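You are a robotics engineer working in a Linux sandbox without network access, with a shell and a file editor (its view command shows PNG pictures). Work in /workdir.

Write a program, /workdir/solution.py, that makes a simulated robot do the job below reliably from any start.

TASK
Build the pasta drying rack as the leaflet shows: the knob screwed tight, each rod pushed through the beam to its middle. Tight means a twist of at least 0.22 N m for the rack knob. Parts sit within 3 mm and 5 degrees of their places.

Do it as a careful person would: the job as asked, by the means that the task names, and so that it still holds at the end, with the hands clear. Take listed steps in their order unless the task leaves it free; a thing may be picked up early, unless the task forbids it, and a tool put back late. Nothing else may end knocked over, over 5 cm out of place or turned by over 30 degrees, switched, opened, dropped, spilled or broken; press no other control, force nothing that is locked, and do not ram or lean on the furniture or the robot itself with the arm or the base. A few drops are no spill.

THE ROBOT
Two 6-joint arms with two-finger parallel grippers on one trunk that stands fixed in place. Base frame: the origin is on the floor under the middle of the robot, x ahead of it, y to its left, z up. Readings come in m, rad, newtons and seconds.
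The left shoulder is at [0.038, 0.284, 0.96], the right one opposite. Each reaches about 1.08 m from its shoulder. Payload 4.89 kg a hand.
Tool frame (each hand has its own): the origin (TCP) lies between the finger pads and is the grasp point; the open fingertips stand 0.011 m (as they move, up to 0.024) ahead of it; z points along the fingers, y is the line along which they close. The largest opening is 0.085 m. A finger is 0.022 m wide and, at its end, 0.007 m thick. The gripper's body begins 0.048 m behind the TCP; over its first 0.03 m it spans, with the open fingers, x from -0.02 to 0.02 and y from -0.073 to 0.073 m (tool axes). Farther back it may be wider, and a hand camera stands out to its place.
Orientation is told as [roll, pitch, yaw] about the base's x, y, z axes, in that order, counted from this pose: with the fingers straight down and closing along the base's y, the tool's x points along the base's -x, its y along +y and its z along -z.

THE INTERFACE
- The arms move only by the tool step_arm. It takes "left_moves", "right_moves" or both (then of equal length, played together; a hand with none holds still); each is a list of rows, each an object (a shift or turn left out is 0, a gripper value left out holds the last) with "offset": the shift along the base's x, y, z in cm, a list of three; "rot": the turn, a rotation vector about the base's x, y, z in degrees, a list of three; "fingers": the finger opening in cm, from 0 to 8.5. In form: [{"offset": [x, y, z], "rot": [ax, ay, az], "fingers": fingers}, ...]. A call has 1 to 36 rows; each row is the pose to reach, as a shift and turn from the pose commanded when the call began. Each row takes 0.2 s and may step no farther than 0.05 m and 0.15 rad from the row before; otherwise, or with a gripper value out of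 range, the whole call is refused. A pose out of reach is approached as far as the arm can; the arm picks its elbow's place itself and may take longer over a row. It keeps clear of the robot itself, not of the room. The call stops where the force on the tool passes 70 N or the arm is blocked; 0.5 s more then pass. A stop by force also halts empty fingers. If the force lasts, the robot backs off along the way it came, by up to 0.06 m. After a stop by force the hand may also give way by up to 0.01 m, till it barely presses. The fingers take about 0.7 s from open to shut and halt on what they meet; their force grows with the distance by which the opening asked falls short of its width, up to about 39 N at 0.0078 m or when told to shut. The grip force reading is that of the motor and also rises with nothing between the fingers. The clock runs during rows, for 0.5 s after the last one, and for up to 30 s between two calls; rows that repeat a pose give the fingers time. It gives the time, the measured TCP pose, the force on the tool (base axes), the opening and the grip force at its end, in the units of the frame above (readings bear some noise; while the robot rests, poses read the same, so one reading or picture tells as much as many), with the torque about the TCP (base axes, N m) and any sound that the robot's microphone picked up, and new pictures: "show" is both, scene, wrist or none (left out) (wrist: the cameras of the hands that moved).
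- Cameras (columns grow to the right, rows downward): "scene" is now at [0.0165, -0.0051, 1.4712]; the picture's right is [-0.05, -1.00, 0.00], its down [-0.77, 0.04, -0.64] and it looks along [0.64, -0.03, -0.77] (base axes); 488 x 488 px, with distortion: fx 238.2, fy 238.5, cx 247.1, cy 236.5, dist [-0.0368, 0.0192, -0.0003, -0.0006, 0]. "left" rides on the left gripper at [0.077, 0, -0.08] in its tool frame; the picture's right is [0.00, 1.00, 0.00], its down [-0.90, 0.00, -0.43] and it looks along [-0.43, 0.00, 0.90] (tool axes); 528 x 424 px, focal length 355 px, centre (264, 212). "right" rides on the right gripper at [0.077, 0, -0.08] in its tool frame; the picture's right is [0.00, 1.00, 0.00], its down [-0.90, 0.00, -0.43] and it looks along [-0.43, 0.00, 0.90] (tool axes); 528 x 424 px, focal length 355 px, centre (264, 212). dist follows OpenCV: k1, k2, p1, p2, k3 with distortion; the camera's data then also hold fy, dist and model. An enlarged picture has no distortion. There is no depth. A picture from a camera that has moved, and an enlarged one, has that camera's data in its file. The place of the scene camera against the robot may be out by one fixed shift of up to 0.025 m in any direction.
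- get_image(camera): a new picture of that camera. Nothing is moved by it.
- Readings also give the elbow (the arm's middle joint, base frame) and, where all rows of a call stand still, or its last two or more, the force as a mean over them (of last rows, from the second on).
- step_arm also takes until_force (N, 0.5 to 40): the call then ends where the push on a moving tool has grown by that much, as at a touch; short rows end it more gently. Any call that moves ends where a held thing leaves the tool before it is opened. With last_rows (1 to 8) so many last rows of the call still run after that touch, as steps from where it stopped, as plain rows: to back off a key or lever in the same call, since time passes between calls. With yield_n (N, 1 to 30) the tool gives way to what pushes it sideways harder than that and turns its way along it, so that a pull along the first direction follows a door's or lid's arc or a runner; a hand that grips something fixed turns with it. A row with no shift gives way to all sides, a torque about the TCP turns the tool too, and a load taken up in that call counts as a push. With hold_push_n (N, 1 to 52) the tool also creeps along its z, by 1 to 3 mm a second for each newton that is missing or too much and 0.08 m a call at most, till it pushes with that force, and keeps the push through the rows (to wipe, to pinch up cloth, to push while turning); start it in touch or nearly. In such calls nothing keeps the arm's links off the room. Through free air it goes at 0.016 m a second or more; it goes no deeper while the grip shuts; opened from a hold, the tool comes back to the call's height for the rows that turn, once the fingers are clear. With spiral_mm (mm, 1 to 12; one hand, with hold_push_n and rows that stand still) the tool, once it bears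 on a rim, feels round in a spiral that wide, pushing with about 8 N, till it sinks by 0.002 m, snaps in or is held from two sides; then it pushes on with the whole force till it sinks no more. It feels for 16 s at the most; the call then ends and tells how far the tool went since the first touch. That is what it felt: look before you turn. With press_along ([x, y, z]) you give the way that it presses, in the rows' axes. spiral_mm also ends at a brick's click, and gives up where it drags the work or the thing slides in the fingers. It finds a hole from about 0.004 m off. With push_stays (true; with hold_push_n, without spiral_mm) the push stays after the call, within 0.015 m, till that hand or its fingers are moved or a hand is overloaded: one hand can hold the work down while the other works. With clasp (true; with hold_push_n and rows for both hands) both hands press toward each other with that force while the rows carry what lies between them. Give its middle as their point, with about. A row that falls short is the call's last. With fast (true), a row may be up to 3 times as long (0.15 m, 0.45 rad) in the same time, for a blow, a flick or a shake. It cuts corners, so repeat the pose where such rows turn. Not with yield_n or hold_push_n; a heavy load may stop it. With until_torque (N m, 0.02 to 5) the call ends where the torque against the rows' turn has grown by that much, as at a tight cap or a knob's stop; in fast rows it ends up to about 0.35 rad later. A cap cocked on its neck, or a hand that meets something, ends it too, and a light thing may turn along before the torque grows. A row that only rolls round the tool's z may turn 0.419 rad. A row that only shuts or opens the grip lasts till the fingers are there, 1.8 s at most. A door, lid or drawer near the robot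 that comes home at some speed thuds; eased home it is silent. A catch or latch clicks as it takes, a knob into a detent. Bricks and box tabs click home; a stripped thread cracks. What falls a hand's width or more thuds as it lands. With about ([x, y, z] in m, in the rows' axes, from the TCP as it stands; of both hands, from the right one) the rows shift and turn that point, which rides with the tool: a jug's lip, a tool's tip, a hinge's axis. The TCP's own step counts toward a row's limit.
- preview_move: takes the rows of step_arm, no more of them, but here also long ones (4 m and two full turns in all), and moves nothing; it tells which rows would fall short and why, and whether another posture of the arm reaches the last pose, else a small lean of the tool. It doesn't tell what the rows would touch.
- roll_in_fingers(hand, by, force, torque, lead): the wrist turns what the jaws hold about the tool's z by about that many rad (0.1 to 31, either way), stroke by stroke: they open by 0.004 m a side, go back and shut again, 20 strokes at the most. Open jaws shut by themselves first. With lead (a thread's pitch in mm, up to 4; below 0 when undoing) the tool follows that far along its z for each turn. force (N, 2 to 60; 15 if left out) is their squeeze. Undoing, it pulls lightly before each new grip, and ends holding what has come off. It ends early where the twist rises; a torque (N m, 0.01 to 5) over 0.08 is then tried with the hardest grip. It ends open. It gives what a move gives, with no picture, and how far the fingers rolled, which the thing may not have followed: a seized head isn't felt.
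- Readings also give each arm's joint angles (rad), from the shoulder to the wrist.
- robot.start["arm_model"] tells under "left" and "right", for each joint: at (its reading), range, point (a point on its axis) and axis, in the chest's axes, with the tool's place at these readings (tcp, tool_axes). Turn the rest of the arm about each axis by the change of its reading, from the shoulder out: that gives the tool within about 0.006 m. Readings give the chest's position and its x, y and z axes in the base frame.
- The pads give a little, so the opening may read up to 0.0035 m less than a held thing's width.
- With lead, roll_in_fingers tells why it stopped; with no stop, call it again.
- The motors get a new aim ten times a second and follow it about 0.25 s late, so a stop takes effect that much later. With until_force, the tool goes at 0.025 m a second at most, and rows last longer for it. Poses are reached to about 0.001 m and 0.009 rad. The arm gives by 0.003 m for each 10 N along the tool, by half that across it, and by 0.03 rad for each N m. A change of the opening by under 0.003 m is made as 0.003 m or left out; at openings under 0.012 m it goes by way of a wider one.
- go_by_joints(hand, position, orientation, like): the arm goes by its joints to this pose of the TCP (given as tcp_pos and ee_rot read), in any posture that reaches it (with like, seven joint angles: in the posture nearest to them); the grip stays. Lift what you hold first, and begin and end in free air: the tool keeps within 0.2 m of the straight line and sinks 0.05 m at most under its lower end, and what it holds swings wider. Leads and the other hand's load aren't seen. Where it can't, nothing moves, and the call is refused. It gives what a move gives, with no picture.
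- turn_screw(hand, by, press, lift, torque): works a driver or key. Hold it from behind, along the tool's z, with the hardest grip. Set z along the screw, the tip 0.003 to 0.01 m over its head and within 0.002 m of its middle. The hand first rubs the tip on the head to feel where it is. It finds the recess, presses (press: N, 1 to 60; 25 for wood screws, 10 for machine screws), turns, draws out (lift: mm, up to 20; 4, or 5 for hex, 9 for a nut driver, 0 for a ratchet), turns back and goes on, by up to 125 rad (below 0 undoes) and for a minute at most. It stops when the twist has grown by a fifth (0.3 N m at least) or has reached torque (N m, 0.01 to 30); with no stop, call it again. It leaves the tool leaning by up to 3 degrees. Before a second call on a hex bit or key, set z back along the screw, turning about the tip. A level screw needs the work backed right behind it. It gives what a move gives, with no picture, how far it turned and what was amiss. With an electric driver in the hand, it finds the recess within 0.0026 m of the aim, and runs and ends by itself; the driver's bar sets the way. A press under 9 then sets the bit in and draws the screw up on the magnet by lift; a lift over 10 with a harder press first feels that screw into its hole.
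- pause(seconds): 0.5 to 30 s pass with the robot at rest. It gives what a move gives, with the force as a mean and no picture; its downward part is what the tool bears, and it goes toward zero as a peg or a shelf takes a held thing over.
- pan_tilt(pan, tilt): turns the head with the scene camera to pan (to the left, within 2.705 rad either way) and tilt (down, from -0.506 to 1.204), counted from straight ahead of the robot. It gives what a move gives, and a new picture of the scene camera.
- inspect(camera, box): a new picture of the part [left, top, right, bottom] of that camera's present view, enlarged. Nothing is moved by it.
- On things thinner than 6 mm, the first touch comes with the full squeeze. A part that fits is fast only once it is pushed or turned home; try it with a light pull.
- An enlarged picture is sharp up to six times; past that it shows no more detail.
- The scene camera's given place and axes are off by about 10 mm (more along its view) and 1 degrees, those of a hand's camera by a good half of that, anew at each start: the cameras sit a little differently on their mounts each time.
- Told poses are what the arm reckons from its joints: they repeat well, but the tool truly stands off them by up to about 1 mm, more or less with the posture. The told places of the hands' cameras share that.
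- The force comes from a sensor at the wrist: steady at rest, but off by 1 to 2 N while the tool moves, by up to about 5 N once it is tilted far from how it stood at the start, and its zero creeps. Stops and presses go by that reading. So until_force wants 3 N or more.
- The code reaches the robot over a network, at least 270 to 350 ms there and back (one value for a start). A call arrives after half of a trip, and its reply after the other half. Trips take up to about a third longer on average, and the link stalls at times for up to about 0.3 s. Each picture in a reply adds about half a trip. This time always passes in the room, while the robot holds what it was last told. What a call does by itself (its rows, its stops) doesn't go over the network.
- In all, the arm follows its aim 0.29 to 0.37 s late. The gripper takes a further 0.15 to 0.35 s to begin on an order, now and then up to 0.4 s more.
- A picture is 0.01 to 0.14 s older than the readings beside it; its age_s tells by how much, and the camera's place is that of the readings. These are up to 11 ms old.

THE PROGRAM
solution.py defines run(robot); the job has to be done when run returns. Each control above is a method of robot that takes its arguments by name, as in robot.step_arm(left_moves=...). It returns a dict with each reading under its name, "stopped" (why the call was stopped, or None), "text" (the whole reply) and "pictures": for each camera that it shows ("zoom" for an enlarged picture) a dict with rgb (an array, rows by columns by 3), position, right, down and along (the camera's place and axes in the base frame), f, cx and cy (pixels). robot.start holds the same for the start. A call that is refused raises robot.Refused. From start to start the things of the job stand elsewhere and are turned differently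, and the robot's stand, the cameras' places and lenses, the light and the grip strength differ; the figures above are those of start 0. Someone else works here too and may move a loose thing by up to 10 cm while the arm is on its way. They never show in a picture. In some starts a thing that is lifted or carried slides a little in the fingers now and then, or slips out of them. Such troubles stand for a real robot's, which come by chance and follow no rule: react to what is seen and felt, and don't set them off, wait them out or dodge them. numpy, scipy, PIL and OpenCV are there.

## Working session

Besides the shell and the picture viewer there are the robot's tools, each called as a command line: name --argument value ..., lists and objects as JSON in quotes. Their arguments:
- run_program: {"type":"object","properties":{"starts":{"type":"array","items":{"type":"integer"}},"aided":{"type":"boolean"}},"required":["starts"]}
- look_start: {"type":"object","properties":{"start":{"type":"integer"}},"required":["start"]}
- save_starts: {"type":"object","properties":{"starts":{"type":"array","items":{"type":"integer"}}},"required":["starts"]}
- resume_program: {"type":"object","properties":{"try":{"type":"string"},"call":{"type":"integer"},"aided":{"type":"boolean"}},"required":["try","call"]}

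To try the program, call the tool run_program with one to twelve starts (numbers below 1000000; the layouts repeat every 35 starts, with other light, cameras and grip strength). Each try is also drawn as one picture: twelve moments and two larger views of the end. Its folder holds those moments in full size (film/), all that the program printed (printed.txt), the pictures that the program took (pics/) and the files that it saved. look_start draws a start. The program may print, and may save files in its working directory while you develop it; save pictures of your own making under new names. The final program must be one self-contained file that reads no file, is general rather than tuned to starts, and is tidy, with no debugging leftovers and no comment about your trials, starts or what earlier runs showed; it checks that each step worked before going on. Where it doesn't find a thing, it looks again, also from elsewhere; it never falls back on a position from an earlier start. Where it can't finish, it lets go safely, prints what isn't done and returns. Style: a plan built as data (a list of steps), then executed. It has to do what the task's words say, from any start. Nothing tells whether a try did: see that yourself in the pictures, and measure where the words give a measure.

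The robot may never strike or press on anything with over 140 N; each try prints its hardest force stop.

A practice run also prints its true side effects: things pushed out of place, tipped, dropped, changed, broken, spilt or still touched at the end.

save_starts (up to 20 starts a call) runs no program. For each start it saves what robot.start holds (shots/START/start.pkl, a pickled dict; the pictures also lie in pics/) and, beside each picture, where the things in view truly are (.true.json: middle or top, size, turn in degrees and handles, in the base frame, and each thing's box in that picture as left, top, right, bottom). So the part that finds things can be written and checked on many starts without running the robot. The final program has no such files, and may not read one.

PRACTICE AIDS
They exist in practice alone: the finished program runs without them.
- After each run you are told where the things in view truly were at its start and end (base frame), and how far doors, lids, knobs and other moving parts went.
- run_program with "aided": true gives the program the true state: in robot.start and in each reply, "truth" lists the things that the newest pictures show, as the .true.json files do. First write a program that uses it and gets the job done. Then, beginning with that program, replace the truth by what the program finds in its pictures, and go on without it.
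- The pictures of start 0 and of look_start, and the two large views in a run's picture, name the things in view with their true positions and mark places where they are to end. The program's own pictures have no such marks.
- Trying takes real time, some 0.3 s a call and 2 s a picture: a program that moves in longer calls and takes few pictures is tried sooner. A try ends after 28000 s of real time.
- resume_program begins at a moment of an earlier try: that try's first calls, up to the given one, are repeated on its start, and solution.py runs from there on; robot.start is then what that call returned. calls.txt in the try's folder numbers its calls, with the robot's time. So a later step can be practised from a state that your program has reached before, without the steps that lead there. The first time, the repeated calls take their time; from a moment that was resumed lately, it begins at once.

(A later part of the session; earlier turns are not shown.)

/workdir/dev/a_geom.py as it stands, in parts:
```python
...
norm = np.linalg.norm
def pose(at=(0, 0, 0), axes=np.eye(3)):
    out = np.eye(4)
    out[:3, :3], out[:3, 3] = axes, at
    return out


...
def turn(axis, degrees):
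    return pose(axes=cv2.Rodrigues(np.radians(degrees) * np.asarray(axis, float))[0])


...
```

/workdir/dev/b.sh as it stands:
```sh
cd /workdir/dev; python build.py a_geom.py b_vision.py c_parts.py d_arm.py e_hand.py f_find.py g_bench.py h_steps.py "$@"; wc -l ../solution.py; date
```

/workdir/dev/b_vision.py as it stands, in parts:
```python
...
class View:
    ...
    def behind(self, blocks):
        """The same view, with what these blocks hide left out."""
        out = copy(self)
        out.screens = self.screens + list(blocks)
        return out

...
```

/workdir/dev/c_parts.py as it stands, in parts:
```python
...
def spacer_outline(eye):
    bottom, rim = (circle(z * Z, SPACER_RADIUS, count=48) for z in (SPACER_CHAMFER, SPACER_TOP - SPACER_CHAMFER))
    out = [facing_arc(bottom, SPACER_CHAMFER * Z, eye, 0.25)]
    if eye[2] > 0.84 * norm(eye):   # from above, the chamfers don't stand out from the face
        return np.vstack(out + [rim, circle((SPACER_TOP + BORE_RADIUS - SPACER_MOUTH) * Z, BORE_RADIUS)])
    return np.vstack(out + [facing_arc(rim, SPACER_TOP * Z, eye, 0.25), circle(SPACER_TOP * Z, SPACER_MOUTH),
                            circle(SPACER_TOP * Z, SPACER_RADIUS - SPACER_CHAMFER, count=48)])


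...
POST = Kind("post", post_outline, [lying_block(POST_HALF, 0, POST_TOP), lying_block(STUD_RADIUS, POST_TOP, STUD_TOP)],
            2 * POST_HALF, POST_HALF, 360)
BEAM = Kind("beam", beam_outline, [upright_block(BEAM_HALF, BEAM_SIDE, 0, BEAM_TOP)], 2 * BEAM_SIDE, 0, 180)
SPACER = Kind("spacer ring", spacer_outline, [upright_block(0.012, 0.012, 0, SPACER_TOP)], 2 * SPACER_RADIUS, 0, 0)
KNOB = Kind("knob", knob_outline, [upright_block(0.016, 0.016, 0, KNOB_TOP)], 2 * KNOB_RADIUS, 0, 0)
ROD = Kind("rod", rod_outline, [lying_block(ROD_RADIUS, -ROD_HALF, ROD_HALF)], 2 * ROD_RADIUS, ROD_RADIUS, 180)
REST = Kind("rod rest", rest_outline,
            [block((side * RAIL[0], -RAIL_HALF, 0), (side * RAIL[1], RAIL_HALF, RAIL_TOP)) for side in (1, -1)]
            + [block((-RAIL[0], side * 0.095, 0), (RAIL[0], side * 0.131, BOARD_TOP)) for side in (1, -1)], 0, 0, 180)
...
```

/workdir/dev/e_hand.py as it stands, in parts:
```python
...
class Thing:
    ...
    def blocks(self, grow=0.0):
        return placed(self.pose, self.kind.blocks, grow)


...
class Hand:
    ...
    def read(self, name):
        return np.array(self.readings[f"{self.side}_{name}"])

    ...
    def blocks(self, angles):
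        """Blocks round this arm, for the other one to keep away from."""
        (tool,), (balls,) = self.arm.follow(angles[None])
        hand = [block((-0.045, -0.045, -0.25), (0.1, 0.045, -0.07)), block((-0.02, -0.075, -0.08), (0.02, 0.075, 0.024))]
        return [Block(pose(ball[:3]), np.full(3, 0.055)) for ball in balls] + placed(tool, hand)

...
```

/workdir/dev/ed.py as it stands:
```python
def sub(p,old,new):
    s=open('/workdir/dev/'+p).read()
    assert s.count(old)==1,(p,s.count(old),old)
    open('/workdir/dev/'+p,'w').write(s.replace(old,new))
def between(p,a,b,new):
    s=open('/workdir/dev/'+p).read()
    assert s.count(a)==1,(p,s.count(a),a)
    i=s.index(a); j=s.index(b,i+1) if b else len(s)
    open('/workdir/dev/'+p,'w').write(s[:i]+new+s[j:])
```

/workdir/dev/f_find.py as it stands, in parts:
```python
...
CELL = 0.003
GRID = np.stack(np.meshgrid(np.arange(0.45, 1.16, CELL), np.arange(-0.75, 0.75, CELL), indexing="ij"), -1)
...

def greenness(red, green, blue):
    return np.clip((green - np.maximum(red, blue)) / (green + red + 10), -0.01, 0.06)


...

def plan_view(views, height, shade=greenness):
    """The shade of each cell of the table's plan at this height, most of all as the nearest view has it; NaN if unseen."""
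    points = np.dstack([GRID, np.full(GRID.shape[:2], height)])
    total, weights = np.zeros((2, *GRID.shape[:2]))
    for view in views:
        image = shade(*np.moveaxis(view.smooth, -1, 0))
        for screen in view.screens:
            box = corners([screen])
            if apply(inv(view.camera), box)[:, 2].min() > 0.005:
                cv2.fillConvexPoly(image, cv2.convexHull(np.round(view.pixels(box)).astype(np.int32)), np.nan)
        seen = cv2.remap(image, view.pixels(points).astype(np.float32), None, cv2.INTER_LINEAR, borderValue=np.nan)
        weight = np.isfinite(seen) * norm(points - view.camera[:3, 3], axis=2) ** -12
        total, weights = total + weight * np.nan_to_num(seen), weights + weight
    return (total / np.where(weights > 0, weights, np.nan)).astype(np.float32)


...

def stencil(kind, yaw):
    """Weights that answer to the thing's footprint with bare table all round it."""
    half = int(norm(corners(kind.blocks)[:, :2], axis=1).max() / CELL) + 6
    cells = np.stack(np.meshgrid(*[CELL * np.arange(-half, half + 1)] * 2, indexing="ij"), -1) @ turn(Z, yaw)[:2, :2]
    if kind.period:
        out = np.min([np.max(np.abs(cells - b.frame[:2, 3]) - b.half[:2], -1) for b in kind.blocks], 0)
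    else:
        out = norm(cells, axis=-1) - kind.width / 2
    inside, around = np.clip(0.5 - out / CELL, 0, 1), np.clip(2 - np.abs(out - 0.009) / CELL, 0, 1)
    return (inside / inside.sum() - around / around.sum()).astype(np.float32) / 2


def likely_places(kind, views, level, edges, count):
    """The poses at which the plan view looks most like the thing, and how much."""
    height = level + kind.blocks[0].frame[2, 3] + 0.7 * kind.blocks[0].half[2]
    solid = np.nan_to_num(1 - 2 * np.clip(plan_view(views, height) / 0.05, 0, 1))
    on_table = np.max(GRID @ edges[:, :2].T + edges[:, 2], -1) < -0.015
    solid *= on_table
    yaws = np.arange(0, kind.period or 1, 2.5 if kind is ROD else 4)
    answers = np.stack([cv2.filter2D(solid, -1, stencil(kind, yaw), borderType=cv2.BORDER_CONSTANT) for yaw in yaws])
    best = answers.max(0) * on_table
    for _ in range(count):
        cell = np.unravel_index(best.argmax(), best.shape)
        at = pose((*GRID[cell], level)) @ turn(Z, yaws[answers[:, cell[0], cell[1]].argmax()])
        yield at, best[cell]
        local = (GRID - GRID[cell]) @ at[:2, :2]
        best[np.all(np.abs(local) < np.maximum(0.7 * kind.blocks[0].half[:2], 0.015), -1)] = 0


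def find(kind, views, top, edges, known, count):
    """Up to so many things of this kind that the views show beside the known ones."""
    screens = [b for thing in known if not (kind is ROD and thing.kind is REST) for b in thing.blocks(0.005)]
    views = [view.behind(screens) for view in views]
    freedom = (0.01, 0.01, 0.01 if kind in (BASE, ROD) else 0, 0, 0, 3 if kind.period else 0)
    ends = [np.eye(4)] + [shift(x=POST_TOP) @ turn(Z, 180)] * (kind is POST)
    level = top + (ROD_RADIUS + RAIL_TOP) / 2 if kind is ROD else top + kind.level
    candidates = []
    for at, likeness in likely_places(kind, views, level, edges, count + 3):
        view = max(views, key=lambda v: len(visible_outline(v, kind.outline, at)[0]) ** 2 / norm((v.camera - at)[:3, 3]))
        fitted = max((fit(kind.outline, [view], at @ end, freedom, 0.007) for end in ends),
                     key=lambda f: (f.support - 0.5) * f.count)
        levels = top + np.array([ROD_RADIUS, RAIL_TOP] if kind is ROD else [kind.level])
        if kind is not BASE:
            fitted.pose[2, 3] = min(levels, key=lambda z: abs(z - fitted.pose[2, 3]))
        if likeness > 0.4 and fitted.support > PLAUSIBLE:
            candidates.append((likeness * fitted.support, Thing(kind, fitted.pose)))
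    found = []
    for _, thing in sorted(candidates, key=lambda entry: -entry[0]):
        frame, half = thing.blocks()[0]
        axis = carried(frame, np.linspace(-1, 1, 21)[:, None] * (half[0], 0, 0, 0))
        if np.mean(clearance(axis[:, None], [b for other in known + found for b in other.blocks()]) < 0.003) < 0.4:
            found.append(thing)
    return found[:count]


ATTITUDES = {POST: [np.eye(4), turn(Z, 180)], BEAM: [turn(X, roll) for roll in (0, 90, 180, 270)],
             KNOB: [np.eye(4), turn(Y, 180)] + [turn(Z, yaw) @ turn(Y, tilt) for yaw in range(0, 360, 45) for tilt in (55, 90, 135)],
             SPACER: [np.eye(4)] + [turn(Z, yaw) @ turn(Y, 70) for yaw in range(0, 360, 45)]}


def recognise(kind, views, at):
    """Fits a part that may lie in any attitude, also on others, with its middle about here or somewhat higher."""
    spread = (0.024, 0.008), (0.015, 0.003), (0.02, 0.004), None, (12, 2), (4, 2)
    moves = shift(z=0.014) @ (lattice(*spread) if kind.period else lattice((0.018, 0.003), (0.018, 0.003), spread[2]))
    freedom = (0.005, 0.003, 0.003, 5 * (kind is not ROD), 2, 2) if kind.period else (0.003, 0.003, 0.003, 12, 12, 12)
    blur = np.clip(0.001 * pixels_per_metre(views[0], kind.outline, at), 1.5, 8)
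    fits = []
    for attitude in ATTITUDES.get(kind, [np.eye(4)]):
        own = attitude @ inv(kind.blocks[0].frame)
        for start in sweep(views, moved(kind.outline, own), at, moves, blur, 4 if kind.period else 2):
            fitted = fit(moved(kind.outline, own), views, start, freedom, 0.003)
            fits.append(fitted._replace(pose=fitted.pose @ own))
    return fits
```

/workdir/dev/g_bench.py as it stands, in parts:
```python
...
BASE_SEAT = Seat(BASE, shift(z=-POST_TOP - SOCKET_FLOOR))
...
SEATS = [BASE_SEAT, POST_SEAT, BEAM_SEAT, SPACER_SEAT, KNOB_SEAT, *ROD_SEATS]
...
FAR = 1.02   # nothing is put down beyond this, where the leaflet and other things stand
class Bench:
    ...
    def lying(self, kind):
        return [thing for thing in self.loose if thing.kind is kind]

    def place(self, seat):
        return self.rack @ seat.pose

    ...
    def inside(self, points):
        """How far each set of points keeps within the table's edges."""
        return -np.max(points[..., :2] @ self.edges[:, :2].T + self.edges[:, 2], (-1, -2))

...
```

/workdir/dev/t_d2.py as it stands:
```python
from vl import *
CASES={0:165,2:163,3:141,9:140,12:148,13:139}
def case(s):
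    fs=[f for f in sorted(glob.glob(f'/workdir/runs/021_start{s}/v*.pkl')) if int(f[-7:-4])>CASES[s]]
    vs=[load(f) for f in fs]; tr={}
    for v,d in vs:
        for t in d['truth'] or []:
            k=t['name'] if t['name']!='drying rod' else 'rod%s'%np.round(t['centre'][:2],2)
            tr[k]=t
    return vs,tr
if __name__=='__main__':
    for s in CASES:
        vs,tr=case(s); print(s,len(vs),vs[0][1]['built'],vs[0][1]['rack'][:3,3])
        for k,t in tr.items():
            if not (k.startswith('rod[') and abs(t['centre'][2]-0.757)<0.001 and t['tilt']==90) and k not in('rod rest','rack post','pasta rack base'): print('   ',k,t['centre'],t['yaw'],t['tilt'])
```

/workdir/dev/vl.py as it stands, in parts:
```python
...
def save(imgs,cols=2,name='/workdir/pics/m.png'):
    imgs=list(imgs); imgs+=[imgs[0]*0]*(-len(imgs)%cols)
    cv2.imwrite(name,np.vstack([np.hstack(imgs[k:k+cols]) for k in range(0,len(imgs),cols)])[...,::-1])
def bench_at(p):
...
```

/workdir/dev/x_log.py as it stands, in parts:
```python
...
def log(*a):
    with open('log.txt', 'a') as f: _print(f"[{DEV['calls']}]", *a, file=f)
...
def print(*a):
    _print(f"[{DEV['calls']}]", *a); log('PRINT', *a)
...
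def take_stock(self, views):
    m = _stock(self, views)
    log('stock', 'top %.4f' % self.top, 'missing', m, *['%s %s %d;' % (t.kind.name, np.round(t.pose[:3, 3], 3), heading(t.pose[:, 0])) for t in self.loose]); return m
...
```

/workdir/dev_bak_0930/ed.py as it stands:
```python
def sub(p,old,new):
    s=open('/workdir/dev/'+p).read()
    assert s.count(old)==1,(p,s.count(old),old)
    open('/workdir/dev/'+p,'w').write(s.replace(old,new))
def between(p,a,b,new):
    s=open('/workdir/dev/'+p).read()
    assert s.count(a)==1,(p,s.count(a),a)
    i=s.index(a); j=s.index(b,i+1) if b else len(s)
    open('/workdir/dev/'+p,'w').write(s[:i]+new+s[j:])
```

View /workdir/pics/m.png

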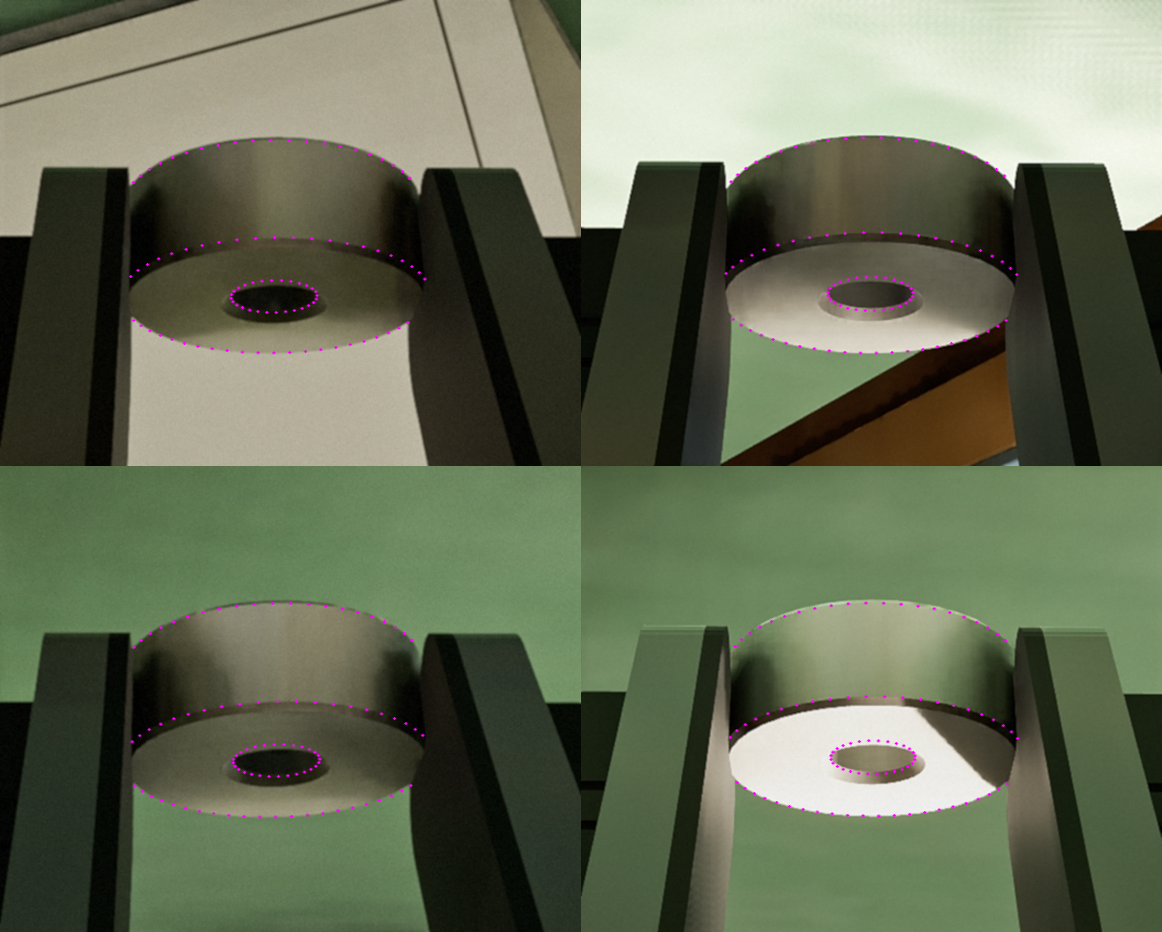

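```bash
cd /workdir && cat > /tmp/e4.py <<'E'
import sys; sys.path.insert(0,'/workdir/dev')
from ed import *
sub('c_parts.py','eye[2] > 0.84 * norm(eye)','eye[2] > 0.7 * norm(eye)')
between('f_find.py','def greenness(','def plan_view(','''def greenness(rgb):
    red, green, blue = np.moveaxis(rgb, -1, 0)
    return np.clip((green - np.maximum(red, blue)) / (green + red + 10), -0.01, 0.06)


''')
sub('f_find.py','image = shade(*np.moveaxis(view.smooth, -1, 0))','image = shade(view.smooth)')
between('f_find.py','def likely_places(','def find(','''def solidity(views, height):
    return np.nan_to_num(1 - 2 * np.clip(plan_view(views, height) / 0.05, 0, 1))


def oddity(views, height):
    """How far the colour of each cell of the plan differs from that around it."""
    plan = np.dstack([plan_view(views, height, lambda rgb: 80 * np.log(1 + rgb[..., k] / 20)) for k in range(3)])
    around = cv2.medianBlur(np.where(np.isnan(plan), np.nanmedian(plan, (0, 1)), plan).astype(np.uint8), 27)
    return np.nan_to_num(np.clip(norm(plan - around, axis=2) / 40 - 0.2, 0, 1))


def likely_places(kind, plan, level, edges, count):
    """The poses at which the plan looks most like the thing, and how much."""
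    on_table = np.max(GRID @ edges[:, :2].T + edges[:, 2], -1) < -0.015
    yaws = np.arange(0, min(kind.period, 180) or 1, 2.5 if kind is ROD else 4) if kind is not POST else np.arange(0, 360, 4)
    answers = np.stack([cv2.filter2D(plan * on_table, -1, stencil(kind, yaw), borderType=cv2.BORDER_CONSTANT) for yaw in yaws])
    best = answers.max(0) * on_table
    for _ in range(count):
        cell = np.unravel_index(best.argmax(), best.shape)
        at = pose((*GRID[cell], level)) @ turn(Z, yaws[answers[:, cell[0], cell[1]].argmax()])
        yield at, best[cell]
        local = (GRID - GRID[cell]) @ at[:2, :2]
        best[np.all(np.abs(local) < np.maximum(0.7 * kind.blocks[0].half[:2], 0.015), -1)] = 0


''')
sub('f_find.py',"np.arange(0, min(kind.period, 180) or 1, 2.5 if kind is ROD else 4) if kind is not POST else np.arange(0, 360, 4)","np.arange(0, kind.period or 1, 2.5 if kind is ROD else 4)")
sub('f_find.py','''    candidates = []
    for at, likeness in likely_places(kind, views, level, edges, count + 3):''','''    plan, candidates = solidity(views, level + kind.blocks[0].frame[2, 3] + 0.7 * kind.blocks[0].half[2]), []
    for at, likeness in likely_places(kind, plan, level, edges, count + 3):''')
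between('f_find.py','             SPACER: [np.eye(4)]','\n\ndef recognise','')
sub('f_find.py','for tilt in (55, 90, 135)],\n','for tilt in (55, 90, 135)]}\n')
E
python /tmp/e4.py; cat > dev/t_d4.py <<'E'
from t_d2 import *
NM={'rack beam':BEAM,'spacer ring':SPACER,'rack knob':KNOB}
imgs=[]
for s in map(int,sys.argv[1:]):
    vs,tr=case(s); d=vs[0][1]
    ck=sorted(glob.glob(f'/workdir/runs/021_start{s}/ck*.pkl'))[-1]
    b=bench_at(ck[len('/workdir/runs/'):]); b.rack,b.built=d['rack'],SEATS[:2]
    for nv in (3,7):
        views=[v for v,_ in vs[:nv]]
        missing=b.take_stock(views)
        print(s,nv,'missing',missing)
        for k,t in tr.items():
            kind=NM.get(k,ROD if k.startswith('rod[') else None); c=np.array(t['centre'])
            if kind is None or c[2]<0.7 or kind is ROD and abs(c[2]-0.757)<0.001 and t['tilt']==90: continue
            dist=min([norm((x.blocks()[0].frame[:3,3]-c)[:2]) for x in b.lying(kind)]+[1])
            if dist<0.02: print('   ',k,'found at %d mm'%(1000*dist)); continue
            known=[x for x in b.loose]+[Thing(se.kind,b.place(se)) for se in b.built[1:]]
            screens=[bl for x in known for bl in x.blocks(0.003)]+BASE_SEAT.blocks(b.rack,0.003)[1:]
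            plan=oddity([v.behind(screens) for v in views],b.top+0.022)
            c2=[(at@kind.blocks[0].frame,l) for at,l in likely_places(kind,plan,b.top+kind.level,b.edges,8)]
            print('   ',k,c,'NOT FOUND (%d); cands'%(1000*dist),' '.join('%s%.2f'%('*%d:'%(1000*norm((m[:3,3]-c)[:2])) if norm((m[:3,3]-c)[:2])<0.05 else '(%.2f %.2f)'%tuple(m[:2,3]),l) for m,l in c2),flush=True)
            if nv==3: imgs.append(cv2.cvtColor((plan[::-1,::-1]*255).astype(np.uint8),cv2.COLOR_GRAY2RGB))
save(imgs,2,f'/workdir/pics/m{sys.argv[1]}.png')
E
cd dev; export OMP_NUM_THREADS=1 OPENBLAS_NUM_THREADS=1; python t_d4.py 0 2 3 > /tmp/o1 & python t_d4.py 9 12 13 > /tmp/o2; wait; cat /tmp/o1 /tmp/o2
```

```text
0 3 missing []
    rack beam found at 1 mm
    spacer ring found at 1 mm
    rod[ 0.76 -0.04] [ 0.755 -0.041  0.765] NOT FOUND (105); cands (0.87 0.24)0.32 (0.82 0.14)0.24 (0.95 0.23)0.23 (0.84 -0.00)0.22 (0.79 0.25)0.22 (0.70 -0.03)0.21 (0.97 -0.40)0.20 (0.88 0.08)0.20
    rod[ 0.84 -0.1 ] found at 1 mm
    rack knob [0.73  0.155 0.773] NOT FOUND (492); cands *2:0.36 (1.13 0.11)0.32 (1.13 -0.23)0.28 (1.12 0.21)0.27 (0.87 0.09)0.22 *13:0.20 (1.12 -0.11)0.20 (0.79 0.02)0.20
0 7 missing ['rod', 'knob']
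    rack beam found at 1 mm
    spacer ring found at 2 mm
    rod[ 0.76 -0.04] [ 0.755 -0.041  0.765] NOT FOUND (105); cands (0.97 -0.41)0.34 (0.82 0.15)0.30 (0.84 -0.01)0.28 (0.69 -0.01)0.23 (1.00 -0.33)0.23 (0.88 0.09)0.23 (0.86 0.24)0.23 *31:0.22
    rod[ 0.84 -0.1 ] found at 1 mm
    rack knob [0.73  0.155 0.773] NOT FOUND (1000); cands *2:0.32 (1.13 0.11)0.30 (1.08 -0.20)0.29 (1.12 0.21)0.29 (1.13 -0.22)0.29 (0.87 0.03)0.23 (0.76 -0.07)0.21 (1.10 -0.21)0.21
2 3 missing []
    rack beam found at 1 mm
    spacer ring found at 2 mm
    rod[ 0.85 -0.3 ] found at 4 mm
    rack knob found at 2 mm
2 7 missing []
    rack beam found at 1 mm
    spacer ring found at 0 mm
    rod[ 0.85 -0.3 ] found at 1 mm
    rack knob found at 2 mm
3 3 missing []
    rack beam found at 3 mm
    spacer ring [0.905 0.303 0.744] NOT FOUND (661); cands (1.08 0.08)0.31 (1.13 -0.34)0.31 (0.78 0.14)0.27 (0.80 0.03)0.26 (0.89 -0.25)0.25 (0.87 0.09)0.25 (1.07 0.00)0.24 (1.12 -0.03)0.24
    rod[ 0.78 -0.21] found at 1 mm
    rod[ 0.88 -0.28] found at 11 mm
    rack knob [0.781 0.148 0.773] NOT FOUND (192); cands (1.12 -0.02)0.31 *4:0.29 (1.08 0.08)0.27 (1.13 -0.34)0.27 (0.88 0.08)0.22 (0.80 0.03)0.22 (0.76 -0.07)0.22 *12:0.21
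3 7 missing []
    rack beam found at 2 mm
    spacer ring [0.905 0.303 0.744] NOT FOUND (291); cands (0.80 0.03)0.29 (1.11 -0.33)0.28 *49:0.26 (0.78 0.14)0.25 (1.11 -0.02)0.25 (1.13 -0.34)0.25 (0.87 0.03)0.25 (0.65 0.03)0.24
    rod[ 0.78 -0.21] found at 2 mm
    rod[ 0.88 -0.28] found at 8 mm
    rack knob [0.781 0.148 0.773] NOT FOUND (201); cands *10:0.30 (0.77 -0.07)0.26 (1.11 -0.02)0.25 (1.11 -0.33)0.25 *43:0.24 (0.80 0.03)0.24 (0.88 0.08)0.22 (0.81 -0.03)0.21
9 3 missing ['rod', 'knob', 'spacer ring']
    rack beam found at 2 mm
    spacer ring [0.782 0.114 0.764] NOT FOUND (1000); cands (1.13 0.21)0.31 (1.13 -0.11)0.30 (0.88 0.09)0.29 (0.80 0.17)0.29 *3:0.28 (1.08 -0.19)0.27 (0.75 0.20)0.26 (0.71 -0.27)0.26
    rod[ 0.83 -0.12] found at 2 mm
    rack knob [0.805 0.166 0.772] NOT FOUND (1000); cands *4:0.29 (1.13 0.21)0.29 *28:0.28 (0.75 0.19)0.27 (1.13 -0.11)0.26 (0.78 0.11)0.25 (1.08 -0.20)0.24 (0.76 -0.06)0.24
9 7 missing ['knob']
    rack beam found at 1 mm
    spacer ring [0.782 0.114 0.764] NOT FOUND (60); cands (1.13 0.21)0.30 (0.88 0.09)0.29 (0.75 -0.27)0.27 (0.84 0.14)0.27 (0.94 0.17)0.27 (0.79 0.18)0.27 (0.71 -0.27)0.27 (1.08 -0.19)0.27
    rod[ 0.83 -0.12] found at 2 mm
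    rack knob [0.805 0.166 0.772] NOT FOUND (1000); cands *40:0.31 (1.13 0.21)0.29 (0.77 -0.07)0.28 (1.08 -0.20)0.27 (0.94 0.17)0.26 (0.75 0.19)0.25 (1.12 0.20)0.23 (0.88 0.09)0.23
12 3 missing []
    rack beam found at 4 mm
    spacer ring [0.845 0.174 0.77 ] NOT FOUND (238); cands (0.84 -0.26)0.33 (1.05 -0.36)0.30 *38:0.29 (0.85 -0.31)0.29 (0.89 -0.45)0.29 (1.06 -0.05)0.29 (0.88 -0.25)0.28 (1.06 0.05)0.28
    rod[ 0.71 -0.05] [ 0.71  -0.049  0.762] NOT FOUND (156); cands (0.86 0.19)0.36 (0.86 -0.35)0.27 (0.81 0.15)0.26 (0.72 0.16)0.26 (0.79 0.24)0.24 (0.94 0.13)0.24 (0.90 -0.34)0.22 (0.66 0.10)0.22
    rod[ 0.79 -0.18] found at 2 mm
    rack knob found at 5 mm
12 7 missing ['rod']
    rack beam found at 4 mm
    spacer ring [0.845 0.174 0.77 ] NOT FOUND (232); cands (1.05 -0.35)0.30 *38:0.29 (0.89 -0.45)0.29 (0.79 0.02)0.29 (0.85 -0.31)0.29 (1.06 0.04)0.27 (0.91 0.16)0.26 (0.84 -0.27)0.26
    rod[ 0.71 -0.05] [ 0.71  -0.049  0.762] NOT FOUND (159); cands (0.86 0.19)0.38 (0.72 0.16)0.28 (0.81 0.15)0.27 (0.80 0.24)0.26 (0.81 -0.04)0.25 (0.93 0.14)0.24 (0.86 -0.35)0.24 (0.66 0.10)0.23
    rod[ 0.79 -0.18] found at 4 mm
    rack knob found at 2 mm
13 3 missing []
    rack beam found at 1 mm
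    rod[ 0.8  -0.16] found at 2 mm
    rod[ 0.77 -0.08] found at 1 mm
    rack knob found at 1 mm
    spacer ring found at 1 mm
13 7 missing []
    rack beam found at 2 mm
    rod[ 0.8  -0.16] found at 2 mm
    rod[ 0.77 -0.08] found at 3 mm
    rack knob found at 1 mm
    spacer ring found at 1 mm
```

View /workdir/pics/m9.png

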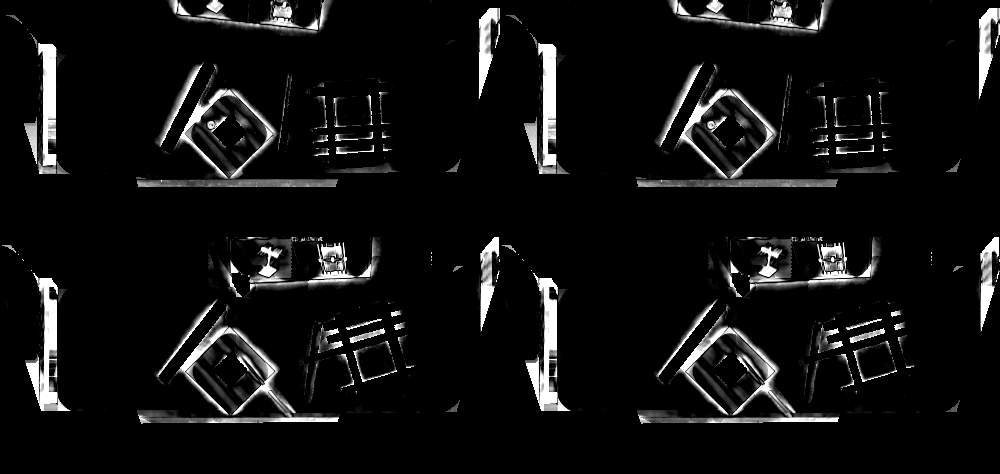

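```bash
cd /workdir && cat > /tmp/e5.py <<'E'
import sys; sys.path.insert(0,'/workdir/dev')
from ed import *
between('f_find.py','def oddity(','def likely_places(','')
sub('f_find.py','def likely_places(kind, plan, level, edges, count):','def likely_places(kind, plan, level, edges, count, halo=1):')
sub('f_find.py','stencil(kind, yaw), borderType','stencil(kind, yaw, halo), borderType')
sub('f_find.py','''def stencil(kind, yaw):
    """Weights that answer to the thing's footprint with bare table all round it."""''','''def stencil(kind, yaw, halo):
    """Weights that answer to the thing's footprint and, by the weight of the halo, to bare table all round it."""''')
sub('f_find.py','return (inside / inside.sum() - around / around.sum()).astype(np.float32) / 2','return (inside / inside.sum() - halo * around / around.sum()).astype(np.float32) / (1 + halo)')
sub('f_find.py','''

ATTITUDES = ''','''

def suspects(kind, views, top, edges):
    """Places at which a part may lie that isn't clear of all else: narrow things on the green, dark or pale spots anywhere."""
    if kind.period:
        plan = solidity(views, top + 0.015)
        plan[cv2.morphologyEx(plan, cv2.MORPH_OPEN, np.ones((int(kind.width / CELL) + 6,) * 2)) > -0.5] = 0
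    else:
        plan = plan_view(views, top + 0.03, lambda rgb: np.log(20 + rgb[..., 2]) * (1 if kind is SPACER else -1))
        plan = np.nan_to_num(plan - np.nanmedian(plan[:, 150:350]))
    places = likely_places(kind, plan * (GRID[..., 0] < FAR), top + kind.level, edges, 6, not kind.period)
    return [(at, likeness) for at, likeness in places]


ATTITUDES = ''')
E
python /tmp/e5.py; python - <<'E'
s=open('/workdir/dev/t_d4.py').read()
s=s.replace("""            plan=oddity([v.behind(screens) for v in views],b.top+0.022)
            c2=[(at@kind.blocks[0].frame,l) for at,l in likely_places(kind,plan,b.top+kind.level,b.edges,8)]""","""            c2=[(at@kind.blocks[0].frame,l) for at,l in suspects(kind,[v.behind(screens) for v in views],b.top,b.edges)]""")
s=s.replace("known=[x for x in b.loose]","known=[x for x in b.loose if x.kind is REST or min(norm((x.blocks()[0].frame[:3,3]-u['centre'])[:2]) for u in tr.values())<0.02]")
s=s.replace("BASE_SEAT.blocks(b.rack,0.003)[1:]","BASE_SEAT.blocks(b.rack,0.003)[not kind.period:]")
s=s.replace("            if nv==3: imgs","            #").replace("save(imgs","#").replace("print('   ',k,'found at %d mm'%(1000*dist)); continue","continue")
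open('/workdir/dev/t_d4.py','w').write(s)
E
cd dev; export OMP_NUM_THREADS=1 OPENBLAS_NUM_THREADS=1; python t_d4.py 0 2 3 > /tmp/o1 & python t_d4.py 9 12 13 > /tmp/o2; wait; cat /tmp/o1 /tmp/o2
```

```text
0 3 missing []
    rod[ 0.76 -0.04] [ 0.755 -0.041  0.765] NOT FOUND (105); cands *4:0.34 (0.67 -0.13)0.16 *37:0.16 (0.77 0.02)0.09 (0.76 0.03)0.06 (0.80 -0.02)0.04
    rack knob [0.73  0.155 0.773] NOT FOUND (492); cands *2:0.48 *17:0.18 *13:0.17 (0.76 -0.04)0.16 (0.79 0.01)0.13 *16:0.13
0 7 missing ['rod', 'knob']
    rod[ 0.76 -0.04] [ 0.755 -0.041  0.765] NOT FOUND (105); cands *2:0.32 *38:0.17 (0.65 -0.14)0.14 *29:0.14 (0.76 0.03)0.06 (0.75 0.04)0.04
    rack knob [0.73  0.155 0.773] NOT FOUND (1000); cands *2:0.45 *14:0.20 (0.76 -0.04)0.18 *16:0.17 (0.79 -0.07)0.13 (0.82 -0.04)0.12
2 3 missing []
2 7 missing []
3 3 missing []
    spacer ring [0.905 0.303 0.744] NOT FOUND (661); cands (0.76 0.17)0.20 (0.88 -0.67)0.17 (0.90 -0.67)0.17 (0.86 -0.67)0.17 (0.81 0.13)0.16 (0.94 -0.67)0.16
    rack knob [0.781 0.148 0.773] NOT FOUND (192); cands *1:0.40 *16:0.18 *14:0.17 (0.87 -0.69)0.16 *14:0.14 (0.94 -0.69)0.14
3 7 missing []
    spacer ring [0.905 0.303 0.744] NOT FOUND (291); cands (0.76 0.18)0.23 (0.81 0.13)0.19 (0.88 -0.67)0.17 (0.90 -0.67)0.17 (0.86 -0.67)0.17 (0.94 -0.67)0.16
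    rack knob [0.781 0.148 0.773] NOT FOUND (201); cands *1:0.38 *14:0.20 *16:0.16 (0.87 -0.69)0.16 (0.86 0.11)0.14 (0.94 -0.69)0.14
9 3 missing ['rod', 'knob', 'spacer ring']
    spacer ring [0.782 0.114 0.764] NOT FOUND (1000); cands *3:0.25 *48:0.20 (0.76 0.18)0.18 (0.80 0.20)0.17 (0.90 -0.67)0.16 (0.81 0.19)0.16
    rack knob [0.805 0.166 0.772] NOT FOUND (1000); cands *4:0.36 *13:0.27 *25:0.22 *27:0.19 *19:0.18 (0.90 -0.69)0.17
9 7 missing ['knob']
    spacer ring [0.782 0.114 0.764] NOT FOUND (60); cands *3:0.28 (0.82 0.17)0.25 (0.77 0.17)0.21 (0.76 -0.05)0.18 (0.90 -0.67)0.17 (0.80 0.20)0.16
    rack knob [0.805 0.166 0.772] NOT FOUND (1000); cands *17:0.26 *29:0.19 *34:0.18 (0.90 -0.69)0.17 (0.87 0.10)0.16 *12:0.14
12 3 missing []
    spacer ring [0.845 0.174 0.77 ] NOT FOUND (238); cands (0.75 -0.06)0.16 (0.84 0.09)0.14 (0.92 -0.67)0.14 (0.93 -0.67)0.14 (0.67 0.56)0.13 (0.90 -0.67)0.13
    rod[ 0.71 -0.05] [ 0.71  -0.049  0.762] NOT FOUND (156); cands *30:0.41 (0.75 -0.01)0.28 (0.76 -0.03)0.23 (0.74 0.00)0.18 (0.75 0.04)0.09 (0.74 0.05)0.06
12 7 missing ['rod']
    spacer ring [0.845 0.174 0.77 ] NOT FOUND (232); cands (0.76 -0.06)0.22 (0.77 0.16)0.15 (0.65 0.56)0.15 (0.72 -0.03)0.15 (0.77 -0.04)0.15 (0.79 -0.03)0.15
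    rod[ 0.71 -0.05] [ 0.71  -0.049  0.762] NOT FOUND (159); cands *22:0.41 (0.75 -0.00)0.25 (0.77 -0.01)0.19 (0.74 0.01)0.15 (0.64 -0.13)0.13 (0.74 0.04)0.08
13 3 missing []
13 7 missing []
```

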